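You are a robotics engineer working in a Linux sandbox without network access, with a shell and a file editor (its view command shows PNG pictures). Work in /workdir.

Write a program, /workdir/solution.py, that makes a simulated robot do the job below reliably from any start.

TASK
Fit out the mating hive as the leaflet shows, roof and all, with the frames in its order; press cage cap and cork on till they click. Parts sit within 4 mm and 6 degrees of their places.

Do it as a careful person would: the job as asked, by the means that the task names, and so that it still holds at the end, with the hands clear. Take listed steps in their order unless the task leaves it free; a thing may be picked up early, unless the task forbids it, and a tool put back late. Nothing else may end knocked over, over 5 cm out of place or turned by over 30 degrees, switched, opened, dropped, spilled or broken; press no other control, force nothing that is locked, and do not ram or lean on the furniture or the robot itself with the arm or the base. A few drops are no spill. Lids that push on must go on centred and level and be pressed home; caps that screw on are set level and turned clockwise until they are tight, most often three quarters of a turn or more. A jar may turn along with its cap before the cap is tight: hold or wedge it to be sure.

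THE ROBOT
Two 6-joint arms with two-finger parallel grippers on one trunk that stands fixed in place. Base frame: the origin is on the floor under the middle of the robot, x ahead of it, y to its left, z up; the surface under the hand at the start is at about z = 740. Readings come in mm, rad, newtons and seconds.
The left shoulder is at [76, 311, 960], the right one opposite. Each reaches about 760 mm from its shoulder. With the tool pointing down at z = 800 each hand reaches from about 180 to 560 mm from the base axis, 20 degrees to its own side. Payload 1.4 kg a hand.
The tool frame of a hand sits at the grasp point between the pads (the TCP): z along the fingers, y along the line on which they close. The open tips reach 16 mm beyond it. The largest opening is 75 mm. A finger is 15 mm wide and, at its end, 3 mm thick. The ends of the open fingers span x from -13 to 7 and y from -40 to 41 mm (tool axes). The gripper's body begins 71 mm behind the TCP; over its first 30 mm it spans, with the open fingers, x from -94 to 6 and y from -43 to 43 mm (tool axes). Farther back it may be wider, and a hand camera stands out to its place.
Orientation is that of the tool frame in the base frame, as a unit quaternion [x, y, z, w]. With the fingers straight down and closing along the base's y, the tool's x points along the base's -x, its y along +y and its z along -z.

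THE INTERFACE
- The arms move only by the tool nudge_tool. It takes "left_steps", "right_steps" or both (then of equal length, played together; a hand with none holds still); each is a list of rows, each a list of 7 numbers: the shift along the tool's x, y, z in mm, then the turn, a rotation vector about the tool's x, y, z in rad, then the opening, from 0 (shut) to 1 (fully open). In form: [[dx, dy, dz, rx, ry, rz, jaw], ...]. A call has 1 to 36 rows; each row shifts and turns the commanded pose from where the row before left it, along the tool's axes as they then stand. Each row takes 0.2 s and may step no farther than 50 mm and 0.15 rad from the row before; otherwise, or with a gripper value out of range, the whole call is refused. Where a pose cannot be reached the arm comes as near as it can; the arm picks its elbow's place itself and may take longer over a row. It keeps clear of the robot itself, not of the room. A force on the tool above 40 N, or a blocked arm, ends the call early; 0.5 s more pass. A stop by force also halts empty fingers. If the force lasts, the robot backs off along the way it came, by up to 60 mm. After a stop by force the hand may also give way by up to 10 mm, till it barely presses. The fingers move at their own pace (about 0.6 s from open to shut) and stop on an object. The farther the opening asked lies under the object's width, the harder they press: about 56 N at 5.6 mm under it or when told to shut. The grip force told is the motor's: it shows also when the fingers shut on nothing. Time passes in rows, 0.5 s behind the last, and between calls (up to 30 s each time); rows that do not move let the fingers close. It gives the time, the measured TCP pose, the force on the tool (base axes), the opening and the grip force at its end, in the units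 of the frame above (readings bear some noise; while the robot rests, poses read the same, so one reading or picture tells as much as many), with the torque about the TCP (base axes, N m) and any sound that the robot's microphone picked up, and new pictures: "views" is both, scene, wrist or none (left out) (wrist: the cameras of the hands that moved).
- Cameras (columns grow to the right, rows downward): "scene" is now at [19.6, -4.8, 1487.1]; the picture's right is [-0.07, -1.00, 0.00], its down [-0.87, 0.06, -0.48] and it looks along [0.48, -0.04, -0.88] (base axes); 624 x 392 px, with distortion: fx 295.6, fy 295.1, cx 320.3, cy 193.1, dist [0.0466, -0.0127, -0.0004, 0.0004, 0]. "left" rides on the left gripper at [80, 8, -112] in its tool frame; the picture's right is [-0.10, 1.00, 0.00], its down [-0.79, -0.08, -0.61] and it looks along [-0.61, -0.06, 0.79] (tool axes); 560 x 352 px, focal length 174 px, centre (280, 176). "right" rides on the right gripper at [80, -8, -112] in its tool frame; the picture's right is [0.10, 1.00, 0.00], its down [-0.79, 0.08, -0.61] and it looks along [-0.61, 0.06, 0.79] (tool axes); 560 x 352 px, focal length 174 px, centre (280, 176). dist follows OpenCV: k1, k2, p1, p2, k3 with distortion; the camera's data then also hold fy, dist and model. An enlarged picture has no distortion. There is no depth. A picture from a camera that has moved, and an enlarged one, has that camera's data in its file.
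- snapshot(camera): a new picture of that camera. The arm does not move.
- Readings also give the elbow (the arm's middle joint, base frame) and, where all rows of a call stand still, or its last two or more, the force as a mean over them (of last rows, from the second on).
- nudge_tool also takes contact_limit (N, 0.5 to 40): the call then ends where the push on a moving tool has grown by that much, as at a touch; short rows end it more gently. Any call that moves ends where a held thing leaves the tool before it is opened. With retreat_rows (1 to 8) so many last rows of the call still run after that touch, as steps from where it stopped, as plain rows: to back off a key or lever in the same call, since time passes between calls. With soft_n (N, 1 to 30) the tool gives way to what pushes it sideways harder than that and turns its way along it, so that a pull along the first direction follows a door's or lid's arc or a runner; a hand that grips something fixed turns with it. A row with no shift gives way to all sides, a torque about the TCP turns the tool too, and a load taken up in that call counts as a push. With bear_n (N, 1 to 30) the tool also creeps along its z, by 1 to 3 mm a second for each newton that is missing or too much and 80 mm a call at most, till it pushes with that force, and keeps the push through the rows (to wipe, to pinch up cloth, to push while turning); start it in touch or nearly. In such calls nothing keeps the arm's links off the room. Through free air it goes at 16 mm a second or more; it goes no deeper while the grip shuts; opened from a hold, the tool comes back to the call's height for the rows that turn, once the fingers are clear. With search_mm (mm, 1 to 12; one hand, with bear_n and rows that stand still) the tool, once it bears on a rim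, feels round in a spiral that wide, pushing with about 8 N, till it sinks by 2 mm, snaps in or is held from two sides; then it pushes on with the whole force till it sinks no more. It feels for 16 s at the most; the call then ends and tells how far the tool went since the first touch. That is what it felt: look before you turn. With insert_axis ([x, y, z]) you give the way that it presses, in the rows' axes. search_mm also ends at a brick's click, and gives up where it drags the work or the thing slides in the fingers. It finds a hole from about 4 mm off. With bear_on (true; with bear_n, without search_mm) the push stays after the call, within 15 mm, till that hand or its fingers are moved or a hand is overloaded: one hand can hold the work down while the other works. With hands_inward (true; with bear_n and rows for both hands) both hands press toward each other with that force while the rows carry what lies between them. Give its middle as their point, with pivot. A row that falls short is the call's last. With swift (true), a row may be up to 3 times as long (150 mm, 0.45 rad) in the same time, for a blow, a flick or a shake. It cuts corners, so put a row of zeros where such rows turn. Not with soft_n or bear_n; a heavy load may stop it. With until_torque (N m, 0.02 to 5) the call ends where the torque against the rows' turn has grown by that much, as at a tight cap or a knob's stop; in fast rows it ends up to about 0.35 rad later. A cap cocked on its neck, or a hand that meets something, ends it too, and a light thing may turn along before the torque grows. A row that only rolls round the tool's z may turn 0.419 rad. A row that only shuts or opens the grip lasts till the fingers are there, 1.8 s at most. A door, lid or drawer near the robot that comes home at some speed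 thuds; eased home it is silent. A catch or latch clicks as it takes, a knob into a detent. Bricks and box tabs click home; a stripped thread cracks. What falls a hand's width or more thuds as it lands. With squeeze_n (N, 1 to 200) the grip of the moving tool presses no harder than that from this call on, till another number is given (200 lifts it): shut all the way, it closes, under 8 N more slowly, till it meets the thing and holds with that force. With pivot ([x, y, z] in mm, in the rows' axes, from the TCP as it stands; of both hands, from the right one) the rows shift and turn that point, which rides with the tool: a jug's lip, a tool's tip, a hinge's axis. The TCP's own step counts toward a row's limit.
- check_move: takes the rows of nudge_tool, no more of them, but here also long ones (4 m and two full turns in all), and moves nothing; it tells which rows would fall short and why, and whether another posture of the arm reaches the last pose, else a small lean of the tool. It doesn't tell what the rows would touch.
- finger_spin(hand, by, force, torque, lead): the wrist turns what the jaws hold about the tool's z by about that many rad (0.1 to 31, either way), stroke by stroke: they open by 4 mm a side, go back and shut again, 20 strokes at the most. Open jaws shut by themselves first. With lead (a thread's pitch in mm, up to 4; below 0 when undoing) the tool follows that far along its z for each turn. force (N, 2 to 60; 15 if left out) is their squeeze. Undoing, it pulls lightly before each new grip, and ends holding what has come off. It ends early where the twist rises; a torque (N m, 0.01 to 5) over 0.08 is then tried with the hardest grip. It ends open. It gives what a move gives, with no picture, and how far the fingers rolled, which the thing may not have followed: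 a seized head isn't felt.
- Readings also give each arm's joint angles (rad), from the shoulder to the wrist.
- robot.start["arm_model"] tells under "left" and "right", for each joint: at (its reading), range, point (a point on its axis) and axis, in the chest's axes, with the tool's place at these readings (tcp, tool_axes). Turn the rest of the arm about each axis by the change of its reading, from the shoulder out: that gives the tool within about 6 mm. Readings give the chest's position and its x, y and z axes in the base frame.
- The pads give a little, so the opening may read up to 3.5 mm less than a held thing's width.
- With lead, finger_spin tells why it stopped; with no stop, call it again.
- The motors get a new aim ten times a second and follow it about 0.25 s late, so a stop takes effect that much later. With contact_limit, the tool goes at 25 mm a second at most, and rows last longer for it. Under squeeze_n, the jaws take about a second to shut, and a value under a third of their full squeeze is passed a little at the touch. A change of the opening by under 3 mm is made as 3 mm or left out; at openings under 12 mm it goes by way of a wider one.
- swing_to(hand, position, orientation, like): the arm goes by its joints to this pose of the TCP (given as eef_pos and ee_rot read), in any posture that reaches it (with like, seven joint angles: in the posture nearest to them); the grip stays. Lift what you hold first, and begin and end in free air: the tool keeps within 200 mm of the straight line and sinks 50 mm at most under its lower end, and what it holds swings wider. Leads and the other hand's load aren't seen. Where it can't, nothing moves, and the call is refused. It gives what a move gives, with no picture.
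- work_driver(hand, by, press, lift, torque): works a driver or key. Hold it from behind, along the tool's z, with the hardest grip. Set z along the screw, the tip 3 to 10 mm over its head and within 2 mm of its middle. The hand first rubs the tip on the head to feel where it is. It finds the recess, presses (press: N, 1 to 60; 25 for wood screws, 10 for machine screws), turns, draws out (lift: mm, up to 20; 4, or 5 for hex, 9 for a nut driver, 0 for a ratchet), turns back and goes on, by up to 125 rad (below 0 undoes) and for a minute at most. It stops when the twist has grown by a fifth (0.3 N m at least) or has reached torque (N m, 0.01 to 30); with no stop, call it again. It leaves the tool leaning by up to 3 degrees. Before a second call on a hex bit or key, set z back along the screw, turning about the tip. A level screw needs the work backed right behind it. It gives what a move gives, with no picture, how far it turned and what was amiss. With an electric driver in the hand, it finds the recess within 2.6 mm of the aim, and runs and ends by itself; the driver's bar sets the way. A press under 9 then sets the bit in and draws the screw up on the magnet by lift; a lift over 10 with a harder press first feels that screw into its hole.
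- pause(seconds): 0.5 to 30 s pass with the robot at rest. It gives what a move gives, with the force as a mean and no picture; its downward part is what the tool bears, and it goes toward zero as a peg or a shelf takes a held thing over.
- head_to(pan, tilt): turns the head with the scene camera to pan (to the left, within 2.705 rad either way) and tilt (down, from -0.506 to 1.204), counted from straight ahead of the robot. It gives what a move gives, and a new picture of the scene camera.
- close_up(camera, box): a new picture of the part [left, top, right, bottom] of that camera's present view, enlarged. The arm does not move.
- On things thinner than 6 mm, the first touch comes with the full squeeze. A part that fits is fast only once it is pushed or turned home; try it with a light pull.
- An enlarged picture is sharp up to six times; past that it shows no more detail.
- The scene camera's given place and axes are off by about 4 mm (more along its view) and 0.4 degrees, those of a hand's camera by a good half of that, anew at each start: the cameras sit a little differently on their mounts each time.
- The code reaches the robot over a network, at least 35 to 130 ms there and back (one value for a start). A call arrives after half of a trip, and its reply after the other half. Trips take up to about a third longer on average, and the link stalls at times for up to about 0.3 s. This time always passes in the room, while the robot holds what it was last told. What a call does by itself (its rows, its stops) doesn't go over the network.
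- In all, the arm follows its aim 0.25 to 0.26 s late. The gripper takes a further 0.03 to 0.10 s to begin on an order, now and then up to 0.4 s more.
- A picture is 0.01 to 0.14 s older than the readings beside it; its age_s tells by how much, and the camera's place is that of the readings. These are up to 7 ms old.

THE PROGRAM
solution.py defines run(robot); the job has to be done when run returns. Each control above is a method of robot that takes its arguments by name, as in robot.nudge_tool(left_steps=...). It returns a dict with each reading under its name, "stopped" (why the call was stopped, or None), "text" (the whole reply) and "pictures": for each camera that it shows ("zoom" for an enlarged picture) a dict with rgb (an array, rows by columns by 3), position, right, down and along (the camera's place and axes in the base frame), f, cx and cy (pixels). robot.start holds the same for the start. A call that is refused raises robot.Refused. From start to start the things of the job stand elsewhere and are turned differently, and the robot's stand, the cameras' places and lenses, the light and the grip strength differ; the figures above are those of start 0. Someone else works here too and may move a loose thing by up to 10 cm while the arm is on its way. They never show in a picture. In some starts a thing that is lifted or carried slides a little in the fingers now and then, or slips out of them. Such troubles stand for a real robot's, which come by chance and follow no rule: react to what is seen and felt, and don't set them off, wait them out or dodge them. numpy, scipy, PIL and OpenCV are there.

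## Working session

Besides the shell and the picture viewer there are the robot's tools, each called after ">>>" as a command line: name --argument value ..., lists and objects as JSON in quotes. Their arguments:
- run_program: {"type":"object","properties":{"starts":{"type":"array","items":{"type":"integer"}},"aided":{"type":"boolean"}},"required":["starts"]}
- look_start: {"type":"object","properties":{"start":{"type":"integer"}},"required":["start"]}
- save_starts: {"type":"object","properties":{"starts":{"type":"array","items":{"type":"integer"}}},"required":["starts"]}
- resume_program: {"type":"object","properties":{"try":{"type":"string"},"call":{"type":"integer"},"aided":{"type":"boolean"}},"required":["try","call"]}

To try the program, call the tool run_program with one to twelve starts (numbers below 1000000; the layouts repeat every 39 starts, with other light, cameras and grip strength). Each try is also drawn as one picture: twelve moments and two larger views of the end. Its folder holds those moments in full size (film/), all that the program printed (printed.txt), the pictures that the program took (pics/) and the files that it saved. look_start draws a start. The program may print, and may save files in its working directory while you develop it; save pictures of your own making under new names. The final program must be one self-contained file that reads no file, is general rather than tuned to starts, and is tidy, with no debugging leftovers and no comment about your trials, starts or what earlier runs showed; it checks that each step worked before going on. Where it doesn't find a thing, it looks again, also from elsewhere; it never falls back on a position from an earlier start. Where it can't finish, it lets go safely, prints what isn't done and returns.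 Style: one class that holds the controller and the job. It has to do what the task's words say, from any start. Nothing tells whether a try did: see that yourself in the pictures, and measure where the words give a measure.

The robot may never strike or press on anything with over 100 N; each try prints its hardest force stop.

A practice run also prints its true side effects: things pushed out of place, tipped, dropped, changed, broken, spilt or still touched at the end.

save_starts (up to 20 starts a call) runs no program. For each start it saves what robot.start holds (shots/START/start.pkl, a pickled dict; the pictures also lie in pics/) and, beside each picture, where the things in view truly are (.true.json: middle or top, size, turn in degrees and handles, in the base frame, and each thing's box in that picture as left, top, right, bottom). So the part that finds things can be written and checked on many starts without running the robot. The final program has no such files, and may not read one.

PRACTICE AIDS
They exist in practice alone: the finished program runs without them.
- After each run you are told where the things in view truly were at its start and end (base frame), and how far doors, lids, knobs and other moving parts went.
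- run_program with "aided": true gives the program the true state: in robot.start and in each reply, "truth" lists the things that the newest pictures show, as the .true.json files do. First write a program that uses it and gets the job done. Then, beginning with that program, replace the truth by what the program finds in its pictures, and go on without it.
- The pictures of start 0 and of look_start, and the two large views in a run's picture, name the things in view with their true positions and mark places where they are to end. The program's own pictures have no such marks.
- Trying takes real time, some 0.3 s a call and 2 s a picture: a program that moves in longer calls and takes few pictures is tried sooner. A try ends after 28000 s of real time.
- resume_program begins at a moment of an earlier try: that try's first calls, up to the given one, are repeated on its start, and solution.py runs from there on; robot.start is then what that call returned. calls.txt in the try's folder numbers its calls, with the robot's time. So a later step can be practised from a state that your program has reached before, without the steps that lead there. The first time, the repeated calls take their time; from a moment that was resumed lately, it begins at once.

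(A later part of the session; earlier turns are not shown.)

```bash
cd /workdir && cat src/40_fit.py src/50_find.py
```

```text
# ---------------------------------------------------------------- fitting shapes to pictures

TONES = np.array([[0.33, 0.45, 0.22], [1.0, -1.0, 0.0], [0.25, 0.35, -0.6]])  # from the logs of red, green, blue
WELL_BORNE = 0.42
TABLE_TONE = np.array([4.55, 0.32, 0.34])
PAINT_TONES, PAINT_SPREADS = np.split(np.array(list(COLOURS.values())), 2, axis=1)


def tones(colours):
    return np.log(colours.clip(0) + 8) @ TONES.T


def tone_of(paint, normal):
    return PAINT_TONES[paint] + (1 - normal[..., 2:].clip(0)) * SIDE_SHADE


def camera_pose(picture):
    return frame_of(picture["position"], np.array(picture["down"]), np.array(picture["along"]))


def view_of(picture, at, blind=()):
    """A picture from a camera pose; blind lists the balls that hide parts of it."""
    blind = np.reshape(blind, (-1, 4))
    return Record(at=at, f=picture["f"], centre=np.array([picture["cx"], picture["cy"]]) - 0.5,
                  size=np.array(picture["rgb"].shape[1::-1]), table=TABLE_TONE,
                  blind=blind[np.linalg.norm(blind[:, :3] - at[:3, 3], axis=1) > 65],
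                  image=cv2.GaussianBlur(picture["rgb"].astype(np.float32), (0, 0), 0.7))


def balance(view, usual):
    """The table's tone in a view: the commonest one near the usual one."""
    spots = np.array(list(product(np.arange(260, 860, 12), np.arange(-560, 560, 12), [TABLE])))
    seen = tones(sample(view.image, project(view, spots[in_sight(view, spots)])[0]))
    tone = usual
    for _ in range(8):
        weights = np.exp(-0.5 * (((seen - tone) / [0.25, 0.035, 0.035]) ** 2).sum(1))
        tone = (weights @ seen + 40 * usual) / (weights.sum() + 40)
    return tone


def project(view, points):
    """Pixels and depths of points."""
    local = carry(inverse(view.at), points)
    return view.centre + view.f * local[..., :2] / local[..., 2:].clip(1), local[..., 2]


def rays_of(view, pixels):
    return unit(np.c_[(pixels - view.centre) / view.f, np.ones(len(pixels))]) @ view.at[:3, :3].T


def sample(image, pixels):
    flat = pixels.reshape(-1, 2).astype(np.float32)
    rows = np.pad(flat, ((0, 1024 - len(flat) % 1024), (0, 0))).reshape(-1, 1024, 2)
    values = cv2.remap(image, rows, None, cv2.INTER_LINEAR, borderMode=cv2.BORDER_REPLICATE)
    return values.reshape(-1, *image.shape[2:])[:len(flat)].reshape(pixels.shape[:-1] + image.shape[2:])


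def cast(eye, rays, bodies):
    """What unit rays from an eye meet first: distance, number of the body (-1 for none), paint and normal."""
    count = len(rays)
    far, who, paint, normal = np.full(count, 1e5), np.full(count, -1), np.zeros(count, int), np.tile(Z, (count, 1))
    for number, thing in enumerate(bodies):
        origin, local = carry(inverse(thing.at), eye), rays @ thing.at[:3, :3]
        offsets = thing.shape.middles - origin
        beyond = (offsets ** 2).sum(1) - (thing.shape.halves ** 2).sum(1)
        close = (offsets @ local.T > np.sqrt(beyond.clip(0))[:, None]) | (beyond < 0)[:, None]
        for index in np.flatnonzero(close.any(1)):
            part, which = thing.shape.pieces[index], np.flatnonzero(close[index])
            slope = local[which] @ part.planes[:, :3].T + 1e-12
            cuts = -(part.planes[:, :3] @ origin + part.planes[:, 3]) / slope
            entries = np.where(slope < 0, cuts, -1e9)
            entry = entries.max(1)
            hit = (entry > 1) & (entry < np.minimum(np.where(slope < 0, 1e9, cuts).min(1), far[which]))
            which = which[hit]
            far[which], who[which], paint[which] = entry[hit], number, part.paint
            normal[which] = part.planes[entries[hit].argmax(1), :3] @ thing.at[:3, :3].T
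    return far, who, paint, normal


def in_sight(view, points, border=4):
    """Whether points lie in the picture and behind none of its blind balls."""
    pixels, depth = project(view, points)
    offsets, middles = points - view.at[:3, 3], view.blind[:, :3] - view.at[:3, 3]
    along = unit(offsets) @ middles.T
    hidden = (((middles ** 2).sum(1) - along ** 2 < view.blind[:, 3] ** 2) & (along > 0)
              & (along < np.linalg.norm(offsets, axis=-1, keepdims=True) + view.blind[:, 3]))
    return (depth > 25) & ((pixels > border) & (pixels < view.size - border)).all(-1) & ~hidden.any(-1)


def outline(view, bodies, wanted, points_each=220):
    """Points on those edges of the wanted bodies that should show, with what lies to both sides of each."""
    eye, points, tangents, owners = view.at[:3, 3], [], [], []
    for number, thing in enumerate(bodies):
        if not any(thing is other for other in wanted):
            continue
        edges = thing.shape.edges
        facing = np.einsum("ek,efk->ef", carry(inverse(thing.at), eye) - edges[:, 0], edges[:, 2:]) > 0
        sharp = (edges[:, 2] * edges[:, 3]).sum(1) < 0.7
        ends = carry(thing.at, edges[(facing.sum(1) == 1) | (facing.all(1) & sharp), :2])
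        lengths = np.linalg.norm(np.diff(project(view, ends)[0], axis=1)[:, 0], axis=1).clip(0, 900)
        step = np.clip(lengths.sum() / points_each / 2, 2.5, 14)
        marks, bounds = np.arange(step / 2, lengths.sum(), step), np.cumsum(lengths)
        edge = np.searchsorted(bounds, marks)
        tangent = ends[edge, 1] - ends[edge, 0]
        points.append(ends[edge, 1] - tangent * ((bounds[edge] - marks) / lengths[edge])[:, None])
        tangents.append(tangent)
        owners.append(np.full(len(edge), number))
    keep = in_sight(view, np.concatenate(points))
    points, tangents, owners = (np.concatenate(rows)[keep] for rows in (points, tangents, owners))
    across = unit(np.cross(points - eye, tangents))
    rays = unit(np.r_[points - 0.06 * across, points + 0.06 * across] - eye)
    far, who, paint, normal = (v.reshape(2, len(points), *v.shape[1:]) for v in cast(eye, rays, bodies))
    keep = ((np.abs(far.min(0) - np.linalg.norm(points - eye, axis=1)) < 1) & (who == owners).any(0)
            & (((normal[0] * normal[1]).sum(1) < 0.85) | (paint[0] != paint[1]) | (np.abs(far[0] - far[1]) > 2)))
    points, across = points[keep], across[keep]
    pixels, depth = project(view, points)
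    flat = across @ view.at[:3, :2]
    push = across * (view.f / depth / np.linalg.norm(flat, axis=1))[:, None]
    return Record(points=points, tangents=unit(tangents[keep]), owner=owners[keep], pixels=pixels, across=unit(flat), scale=view.f / depth,
                  slopes=np.c_[push, np.cross(points, push)], paint=paint[:, keep], normal=normal[:, keep])


def edge_weight(marks, before, after, strength):
    """How much a step in tone looks like the edge that the outline expects there."""
    wanted, spreads = tone_of(marks.paint, marks.normal)[:, :, None], PAINT_SPREADS[marks.paint][:, :, None]
    step, seen = wanted[1] - wanted[0], (after - before) * [1, 3, 3]
    misfit = np.log1p((((np.array([before, after]) - wanted) / (spreads + 0.15 * np.abs(step))) ** 2).mean(-1)).sum(0)
    step = step * [1, 3, 3]
    alike = (seen * step).sum(-1) / (np.linalg.norm(seen, axis=-1) + 0.03) / (np.linalg.norm(step, axis=-1) + 0.15)
    return 1 / (1 + np.exp(4.1 - 8 * strength / (strength + 0.1) + 0.8 * misfit - 1.3 * alike))


def crossings(view, marks, reach):
    """For each outline point the likeliest edges across it within reach: offsets (px) and weights."""
    offsets = np.arange(-reach - 4, reach + 5)
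    line = marks.pixels[:, None] + offsets[:, None] * marks.across[:, None]
    aside = marks.across[:, None, ::-1] * [-1.5, 1.5]
    colour = sum(sample(view.image, line + k * aside) for k in (-1, 0, 1)) / 3
    rise = (colour[:, 2:] - colour[:, :-2]) / (cv2.blur(colour, (5, 1))[:, 1:-1] + 8)
    strength = np.linalg.norm(rise @ TONES.T * [1, 1.5, 1.5], axis=2)
    left, middle, right = strength[:, 2:-4], strength[:, 3:-3], strength[:, 4:-2]
    tone = tones(colour) - view.table
    weight = edge_weight(marks, tone[:, 2:-6], tone[:, 6:-2], middle) * ((middle >= left) & (middle > right))
    best = np.argsort(-weight, axis=1)[:, :3 + reach // 10]
    places = offsets[4:-4] + (0.5 * (left - right) / np.minimum(left - 2 * middle + right, -1e-6)).clip(-1, 1)
    return np.take_along_axis(places, best, 1), np.take_along_axis(weight, best, 1)


def agree(slopes, places, weights, blur, worth, start, guesses):
    """Refines guesses for the unknowns till the outline lies on edges; gives the best and its covariance."""
    def pull(values, width):
        return weights * np.exp(-0.5 * ((places - (values @ slopes.T)[..., None]) / width[:, None]) ** 2)

    def merit(values, width):
        return np.log(0.1 + pull(values, width).sum(-1)) @ worth - 0.5 * ((start + values) ** 2).sum(-1)

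    spread = np.sqrt(np.mean(((guesses - guesses[0]) @ slopes.T) ** 2))
    wide = np.clip(spread / 4, 2, 7)
    values = guesses[np.argsort(-merit(guesses, np.hypot(blur, wide)))[:12]]
    values[-1] = guesses[0]
    for extra in wide * np.array([1, 0.85, 0.7, 0.55, 0.4, 0.3, 0.2, 0.1, 0, 0, 0]):
        width = np.hypot(blur, extra)
        pulls = pull(values, width)
        share = worth / width ** 2 / (0.1 + pulls.sum(-1))
        stiffness = (slopes.T * (share * pulls.sum(-1))[:, None]) @ slopes + np.eye(len(start))
        values = np.linalg.solve(stiffness, (share * (pulls * places).sum(-1) @ slopes - start)[..., None])[..., 0]
    best = merit(values, blur).argmax()
    return values[best], np.linalg.inv(stiffness[best]), pull(values[best], 1.5 * blur).max(-1)


def fit(views, bodies, wanted, play, stages=(0, 1, 2)):
    """Moves bodies and cameras till the wanted bodies' outlines lie on the edges in the views.

    play lists what may move together, and by which twists (one standard deviation each); later stages search more narrowly.
    Gives the amounts of these twists, their covariance, and for each wanted body's name how well it
    is borne out (0 to 1) and by how many points.
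    """
    count = sum(twists.shape[1] for _, twists in play)
    movers, column = {}, 0
    for members, twists in play:
        for member in members:
            moves = movers.setdefault(id(member), (member, member.at, np.zeros((6, count))))[2]
            moves[:, column:column + twists.shape[1]] = twists
        column += twists.shape[1]

    def moves_of(member):
        return movers[id(member)][2] if id(member) in movers else np.zeros((6, count))

    body_moves = np.array([moves_of(thing) for thing in bodies])
    amounts, covariance, dice = np.zeros(count), np.eye(count), np.random.default_rng(0)
    owners = support = np.zeros(0)
    for stage in stages if wanted else ():
        rows = []
        for view in views:
            marks = outline(view, bodies, wanted, 220 if stage else 110)
            if len(marks.points):
                slopes = np.einsum("nt,ntk->nk", marks.slopes, body_moves[marks.owner] - moves_of(view))
                spread = np.percentile(np.linalg.norm(slopes, axis=1), 90)
                rows.append((view, marks, slopes, np.clip(2.2 * spread / 4 ** stage, 6, 70)))
        if not rows:
            break
        reach = int(max(row[3] for row in rows))
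        places, weights = (np.concatenate(column) for column in zip(*[crossings(v, m, reach) for v, m, _, _ in rows]))
        slopes, owners = np.concatenate([row[2] for row in rows]), np.concatenate([row[1].owner for row in rows])
        blur = np.hypot(0.7, 0.4 * np.concatenate([row[1].scale for row in rows]))
        guesses = dice.normal(size=((700, 60, 12)[stage], count)) / 4 ** stage
        guesses[0] = 0
        step, covariance, support = agree(slopes.astype(np.float32), places.astype(np.float32), weights, blur,
                                          np.full(len(blur), 0.25), amounts, guesses.astype(np.float32))
        amounts = amounts + step
        for member, start, moves in movers.values():
            member.at = motion(moves @ amounts) @ start
    borne = {thing.name: (support[owners == n].sum() / max((owners == n).sum(), 1), int((owners == n).sum()))
             for n, thing in enumerate(bodies) if any(thing is other for other in wanted)}
    return Record(amounts=amounts, covariance=covariance, borne=borne)


def support(result, *things):
    """How well a fit bears some things out, or all of them."""
    shares, counts = np.reshape([result.borne[thing.name] for thing in things] or list(result.borne.values()), (-1, 2)).T
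    return shares @ counts / (counts.sum() + 8)


def around(at, reach):
    return at[:3, 3] + reach * np.r_[np.eye(3), -np.eye(3)]


def box_around(view, points, least, most):
    """The part of a view to enlarge, within limits, so that it shows some points."""
    pixels = project(view, points)[0].clip(0, view.size)
    half = view.size / 2 * np.clip((1.15 * np.ptp(pixels, axis=0) / view.size).max(), 1 / most, 1 / least)
    middle = ((pixels.min(0) + pixels.max(0)) / 2).clip(half, view.size - half)
    return np.r_[middle - half, middle + half].round().astype(int).tolist()


def stitch(pictures):
    """One picture from enlarged parts of the same view."""
    f = np.mean([p["f"] for p in pictures])
    low = np.min([-f / p["f"] * np.array([p["cx"], p["cy"]]) for p in pictures], axis=0)
    high = np.max([f / p["f"] * (np.array(p["rgb"].shape[1::-1]) - [p["cx"], p["cy"]]) for p in pictures], axis=0)
    size = tuple(int(v) for v in high - low)
    total, weights = np.zeros((*size[::-1], 3), np.float32), np.full((*size[::-1], 1), 1e-9, np.float32)
    for p in pictures:
        k = f / p["f"]
        warp = np.array([[k, 0, k * (0.5 - p["cx"]) - low[0] - 0.5], [0, k, k * (0.5 - p["cy"]) - low[1] - 0.5]])
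        weight = cv2.warpAffine(np.ones(p["rgb"].shape[:2], np.float32), warp, size, borderValue=1e-6)[..., None]
        total += weight * cv2.warpAffine(p["rgb"], warp, size, flags=cv2.INTER_CUBIC, borderMode=cv2.BORDER_REPLICATE)
        weights += weight
    return {**pictures[0], "rgb": total / weights, "f": f, "cx": -low[0], "cy": -low[1]}


# ---------------------------------------------------------------- finding things in pictures

TABLE_AREA, FAR_SIDE = ((520, 0), (350, 620)), ((900, 0), (220, 400))  # the middle and half the size of where things lie
HANGING = TABLE + 10  # the foot of what hangs in the rack
FAIR, SURE = 0.3, 0.52  # credits of a find


def colour_odds(tone, paint, side):
    """Log odds that a tone is that of a paint on a level or an upright face, and not background."""
    def density(middle, spread):
        return np.exp(-0.5 * (((tone - middle) / spread) ** 2).sum(-1)) / np.prod(spread, axis=-1)

    background = 0.7 * density(PAINT_TONES[0], PAINT_SPREADS[0]) + 40
    own = density(PAINT_TONES[paint] + np.multiply.outer(side, SIDE_SHADE), PAINT_SPREADS[paint])
    return np.log(own / background + 0.15).clip(max=2)


def faces(view, bodies, thing, count):
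    """Points spread over what shows of a body's faces: where, their paint, and whether they are upright."""
    corners = project(view, carry(thing.at, thing.shape.hull))[0].clip(-2000, 3000)
    steps = np.arange(8 * count)[:, None] * [0.7549, 0.5698] % 1
    rays = rays_of(view, corners.min(0) + steps * np.ptp(corners, axis=0))
    rays = rays[cast(view.at[:3, 3], rays, [thing])[1] == 0][:count]
    far, who, paint, normal = cast(view.at[:3, 3], rays, [thing] + [other for other in bodies if other is not thing])
    points = view.at[:3, 3] + far[:, None] * rays
    seen = (who == 0) & in_sight(view, points)
    return Record(points=points[seen], paint=paint[seen], side=normal[seen, 2] < 0.5, share=seen.sum() / max(len(rays), 1))


def balanced(values, groups):
    """A mean that falls steeply where any one group's values are low."""
    counts = np.bincount(np.array(groups, int))
    means = (np.bincount(np.array(groups, int), values) + 0.1) / (counts + 1)
    return np.prod(means ** (counts / max(len(groups), 1))) * len(groups) / (len(groups) + 3)


def proof(views, bodies, thing):
    """How well the views bear a body out: by edges and by colour (each about 0 to 1), and how much of it shows."""
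    edges, runs, colours, paints, share = [], [], [], [], 0
    others = [other for other in bodies if other is not thing]
    for number, view in enumerate(views):
        marks, face = outline(view, bodies, [thing], 120), faces(view, bodies, thing, 150)
        if len(marks.points) and len(face.points):
            beside = [cast(view.at[:3, 3], rays_of(view, marks.pixels + side * marks.across), others)[1] for side in (-3, 3)]
            own = beside[0] == beside[1]
            places, weights = crossings(view, marks, 4)
            edges += list((weights * np.exp(-0.5 * places ** 2 / (1 + (0.6 * marks.scale[:, None]) ** 2))).max(1)[own])
            runs += list(4 * number + np.round(np.arctan2(*marks.across[own].T) * 4 / np.pi) % 4)
            seen = tones(sample(view.image, project(view, face.points)[0])) - view.table
            off = (seen - PAINT_TONES[face.paint] - np.outer(face.side, SIDE_SHADE)) / PAINT_SPREADS[face.paint]
            colours += list(1 / (1 + ((off ** 2).mean(1) / 3) ** 2))
            paints += list(face.paint)
            share = max(share, face.share)
    return Record(edges=balanced(edges, runs), colour=balanced(colours, paints), share=share)


def uncovered(view, known, above):
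    """A mask of the pixels that show neither the robot nor known bodies; of the rack and its frames, only above a height."""
    covered = np.ones(view.size[::-1], np.uint8)
    covered[1:-1, 1:-1] = 0
    for thing in known:
        lowest = above if thing.kind in ("rack", *FRAMES) else 0
        for corners in (carry(thing.at, part.corners) for part in thing.shape.pieces):
            pixels, depth = project(view, corners.clip([-np.inf, -np.inf, lowest]))
            if depth.min() > 5 and corners[:, 2].max() > lowest:
                cv2.fillConvexPoly(covered, cv2.convexHull(pixels.round().astype(np.int32)), 1)
    for pixel, depth, radius in zip(*project(view, view.blind[:, :3]), view.blind[:, 3]):
        if depth > radius:
            cv2.circle(covered, tuple(int(v) for v in pixel), int(radius * view.f / depth), 1, -1)
    return 1 - cv2.dilate(covered, np.ones((5, 5), np.uint8))


def resized(view, factor):
    image = cv2.resize(view.image, None, fx=factor, fy=factor, interpolation=cv2.INTER_AREA)
    return Record(**{**vars(view), "image": image, "f": view.f * factor, "centre": (view.centre + 0.5) * factor - 0.5,
                     "size": np.array(image.shape[1::-1])})


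def evened(view, known):
    """A view with the shadows on the table evened out, and a map of how much of it looks like table."""
    small = resized(view, min(1, (view.at[2, 3] - TABLE) / view.f / 3))
    tone, free = tones(small.image) - view.table, uncovered(small, known, TABLE)
    weight = np.exp(-0.5 * ((tone[..., 1:] / [0.05, 0.08]) ** 2).sum(-1)) * free * (np.abs(tone[..., 0] + 0.6) < 1)
    light, weight, free = (cv2.resize(cv2.GaussianBlur(np.float32(plane), (0, 0), 12), tuple(view.size))
                           for plane in (weight * tone[..., 0], weight, free))
    shade = (light / (weight + 0.02)).clip(max=0)[..., None]
    return Record(**{**vars(view), "image": np.float32((view.image + 8) * np.exp(-shade) - 8),
                     "table_share": (weight + 0.02) / (free + 0.02)})


def clues(view, known, top, spots):
    """A coarse copy of a view, with its tones and its edges by direction; blank where a thing can't show."""
    small = resized(view, min(1, 0.7 * np.median(np.linalg.norm(spots - view.at[:3, 3], axis=1)) / view.f))
    small.free = uncovered(small, known, top)
    small.tone = np.float32(tones(small.image) - view.table)
    gx, gy = (cv2.Sobel(small.tone * np.float32([1, 2, 2]), -1, *order) / 4 for order in ((1, 0), (0, 1)))
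    xx, yy, xy = (gx * gx).sum(-1), (gy * gy).sum(-1), (gx * gy).sum(-1)
    strength, angle = np.sqrt(xx + yy), np.arctan2(2 * xy, xx - yy)
    strength = strength ** 2 / (strength ** 2 + 0.015) * small.free
    small.edges = [strength * np.exp(3 * np.cos(angle - k * np.float32(np.pi / 4)) - 3) for k in range(8)]
    return small


def candidates(view, known, kind, rests, near, reach):
    """The poses, resting in one of the given ways within reach of a place, in the order in which they suit a view."""
    form = SHAPES[kind]
    radius, middle = np.linalg.norm(form.half), carry(rests[0], form.middle)
    step = np.clip(radius / 11, 3, 9)
    spots = np.array(list(product(*[np.arange(c - r, c + r + 1, step) for c, r in zip(near, reach)], [0])))
    pixels, depth = project(view, spots + middle)
    border = radius * view.f / depth.clip(40)[:, None] / 2
    open_table = (sample(view.table_share, pixels) > 0.15) & (gaps(np.c_[spots + middle, 0 * depth], known, 1.0) > 0)
    spots = spots[(depth > 40) & ((pixels > -border) & (pixels < view.size + border)).all(1) & (open_table | (radius > 70))]
    if not len(spots):
        return
    small = clues(view, known, carry(rests[0], form.hull)[:, 2].max() - 8, spots + middle)
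    disc = cv2.getStructuringElement(cv2.MORPH_ELLIPSE, (int(0.6 * step) * 2 + 1,) * 2)
    maps = [cv2.blur(cv2.dilate(edge, disc), (3, 3)) for edge in small.edges]
    clutter = 0.12 + 0.8 * np.mean(maps, axis=0)
    maps = [2 * (edge - clutter) * small.free for edge in maps]
    paints = sorted({part.paint for part in form.pieces})
    maps += [0.5 * colour_odds(small.tone, paint, side) * small.free for paint in paints for side in (0, 1)]
    maps, (height, width) = np.array(maps, np.float32).ravel(), small.free.shape
    lens = np.array([[small.f, 0, small.centre[0] + 0.5], [0, small.f, small.centre[1] + 0.5], [0, 0, 1]])
    lens, eye, found = lens @ view.at[:3, :3].T, view.at[:3, 3], []
    sight = eye - spots - middle
    cells = np.round(unit(sight)[:, :2] / 0.35) @ [1, 100]
    for rest in rests:
        sweep = 2 * np.pi / (len(likenesses(kind)) if rest[2, 2] > 0.99 else 1)
        yaws = np.linspace(0, sweep, int(np.ceil(sweep * radius / step / 1.5)), endpoint=False)
        patterns = {}
        for cell in np.unique(cells):
            here = spots[cells == cell]
            base, toward = np.float32((here - eye) @ lens.T), unit(sight[cells == cell].mean(0))
            for yaw in yaws:
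                key = round(wrap(np.arctan2(toward[1], toward[0]) - yaw) / 0.4), round(np.arcsin(toward[2]) / 0.25)
                if key not in patterns:
                    patterns[key] = pattern(kind, rest, key[0] * 0.4, key[1] * 0.25)
                marks, face = patterns[key]
                turned = spin(Z, yaw)
                ends = project(small, carry(turned, np.array([marks[0], marks[0] + marks[1]])) + here.mean(0))[0]
                layer = np.r_[np.round(np.arctan2(*(ends[1] - ends[0]).T[::-1]) * 8 / np.pi + 4) % 8,
                              8 + 2 * np.searchsorted(paints, face.paint) + face.side].astype(np.int32)
                own = np.float32(carry(turned, np.r_[marks[0], face.points]) @ lens.T)
                nearness = 1 / np.maximum(own[:, 2:] + base[:, 2], 1)
                column, row = (((own[:, k, None] + base[:, k]) * nearness).clip(0, size - 1).astype(np.int32)
                               for k, size in enumerate((width, height)))
                score = maps.take(row * width + column + (layer * height * width)[:, None]).mean(0)
                for _ in range(3):
                    peak = here[score.argmax()]
                    found.append((score.max(), peak, turned @ rest))
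                    score[np.abs(here[:, 0] - peak[0]) + np.abs(here[:, 1] - peak[1]) < 4 * step] = 0
    best = []
    for score, spot, turned in sorted(found, key=lambda entry: -entry[0])[:300]:
        at = pose(spot) @ turned
        if score > 0.02 and all(mismatch(kind, at, other) > 2.5 * step for other in best) and fits_in(kind, at, known, 2 * step):
            best.append(at)
            yield at


def fits_in(kind, at, known, overlap):
    """Whether a thing in a pose reaches no farther than so much into the known things."""
    form = SHAPES[kind]
    core = (form.middles + (form.halves - overlap).clip(0) * np.array(list(product((-1, 0, 1), repeat=3)))[:, None]).reshape(-1, 3)
    return (gaps(np.c_[carry(at, core), np.zeros(len(core))], known, 1.0) < -overlap / 3).mean() < 0.08


def pattern(kind, rest, azimuth, elevation):
    """Some edge points (with their directions) and face points of a resting thing, as seen from a direction."""
    thing = body(kind, rest)
    toward = np.array([np.cos(azimuth) * np.cos(elevation), np.sin(azimuth) * np.cos(elevation), np.sin(elevation)])
    view = Record(at=frame_of(carry(rest, thing.shape.middle) + 700 * toward, np.cross(toward, [0.01, 0, 1]), -toward),
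                  f=1400, centre=np.full(2, 1000.0), size=np.full(2, 2000), blind=np.zeros((0, 4)))
    marks = outline(view, [thing], [thing], 60)
    some = np.linspace(0, len(marks.points) - 1, 40).astype(int)
    return (marks.points[some], marks.tangents[some]), faces(view, [thing], thing, 24)


def mismatch(kind, first, second):
    """How far the corners of a thing lie apart in two poses, allowing for its symmetry."""
    hull = SHAPES[kind].hull
    return np.linalg.norm(carry(first @ likenesses(kind), hull) - carry(second, hull), axis=-1).max(-1).min()


def on_table(thing, shift, turn):
    """The play of a thing that may slide and turn on its support."""
    return [thing], freedoms(pose(carry(thing.at, thing.shape.middle)), [shift, shift, 0, 0, 0, turn])


def search(views, known, kind, rests, near, reach):
    """The best supported pose of a thing near a place, with its proof; None if nothing there resembles it."""
    views, found = [evened(view, known) for view in views], []
    for view in views:
        for rank, at in zip(range(16), candidates(view, known, kind, rests, near, reach)):
            if rank > 4 and found and credit(best_of(found).proof) > SURE:
                break
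            thing = body(kind, at)
            fit(views, known + [thing], [thing], [on_table(thing, 4, 5 / np.linalg.norm(thing.shape.half))], stages=(0, 1))
            thing.proof = proof(views, known + [thing], thing)
            found += [thing] * bool(fits_in(kind, thing.at, known, 6))
    return best_of(found)


def best_of(finds):
    return max(filter(None, finds), key=lambda thing: credit(thing.proof), default=None)


def credit(shown):
    return shown.edges * shown.colour ** 0.5 * min(1, 0.5 + shown.share)


def find(views, known, kind):
    """Looks all over the table for a thing as it usually stands; frames and feeder may hang in the rack."""
    frames = [thing.at[:2, 3] for thing in known if thing.kind in FRAMES and not thing.base]
    row = (np.mean(frames, axis=0), (125, 125)) if frames else TABLE_AREA
    if kind in FRAMES:
        top = search(views, known, kind + " top", [pose(HANGING * Z)], *row)
        return top and Record(**vars(body(kind, top.at)), proof=top.proof)
    for rack in (thing for thing in known if thing.kind == "rack" and kind == "feeder"):
        found = search(views, known, kind, [pose(HANGING * Z)], rack.at[:2, 3], (130, 130))
        if found and credit(found.proof) > FAIR and (np.abs(carry(inverse(rack.at), found.at[:3, 3])[:2]) < [115, 25]).all():
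            return found
    return search(views, known, kind, rests_of(kind)[:1], *{"rack": row, "leaflet": FAR_SIDE}.get(kind, TABLE_AREA))


def visible(view, bodies, points):
    offsets = points - view.at[:3, 3]
    return in_sight(view, points) & (cast(view.at[:3, 3], unit(offsets), bodies)[0] > np.linalg.norm(offsets, axis=1) - 1)




def sharpness(view, bodies, points):
    """How well (0 to 1) a view would show small things at some points."""
    return visible(view, bodies, points) * (1.3 * view.f / np.linalg.norm(points - view.at[:3, 3], axis=1)).clip(max=1)


def choose_viewpoint(arm, points, needs, obstacles, dice):
    """The tool pose from which a hand's camera shows the neediest points best, and its merit."""
    tips = dice.uniform((220, -600, 850), (660, 600, 1020), (4000, 3))
    azimuths = np.arctan2(*(tips - shoulder(arm.hand)).T[1::-1])
    tools = (pose(tips) @ spin(Z, azimuths) @ spin(Y, np.pi - dice.uniform(-0.3, 0.8, len(tips)))
             @ spin(Z, dice.uniform(-1.6, 1.6, len(tips))))
    tools = tools[solve(arm.hand, tools)[1] > 0.25][:600]
    hands = carry_balls(tools, hand_balls(arm.hand, arm.opening))
    balls = np.concatenate([hands, arm_balls(arm.hand, solve(arm.hand, tools)[0])[:, 3:]], 1)
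    clear = np.flatnonzero((gaps(balls, obstacles, 50.0).min(1) > 45) & (off_robot(balls) > 25))
    views = [Record(**{**vars(arm.lens), "at": tools[k] @ arm.mount, "blind": hands[k, :2 * len(FINGER)]}) for k in clear]
    likely = np.argsort([-needs @ sharpness(view, [], points) for view in views])[:60]
    merit, best = max((needs @ sharpness(views[k], obstacles, points), k) for k in likely)
    return Record(arm=arm, tool=tools[clear[best]], merit=merit)
```

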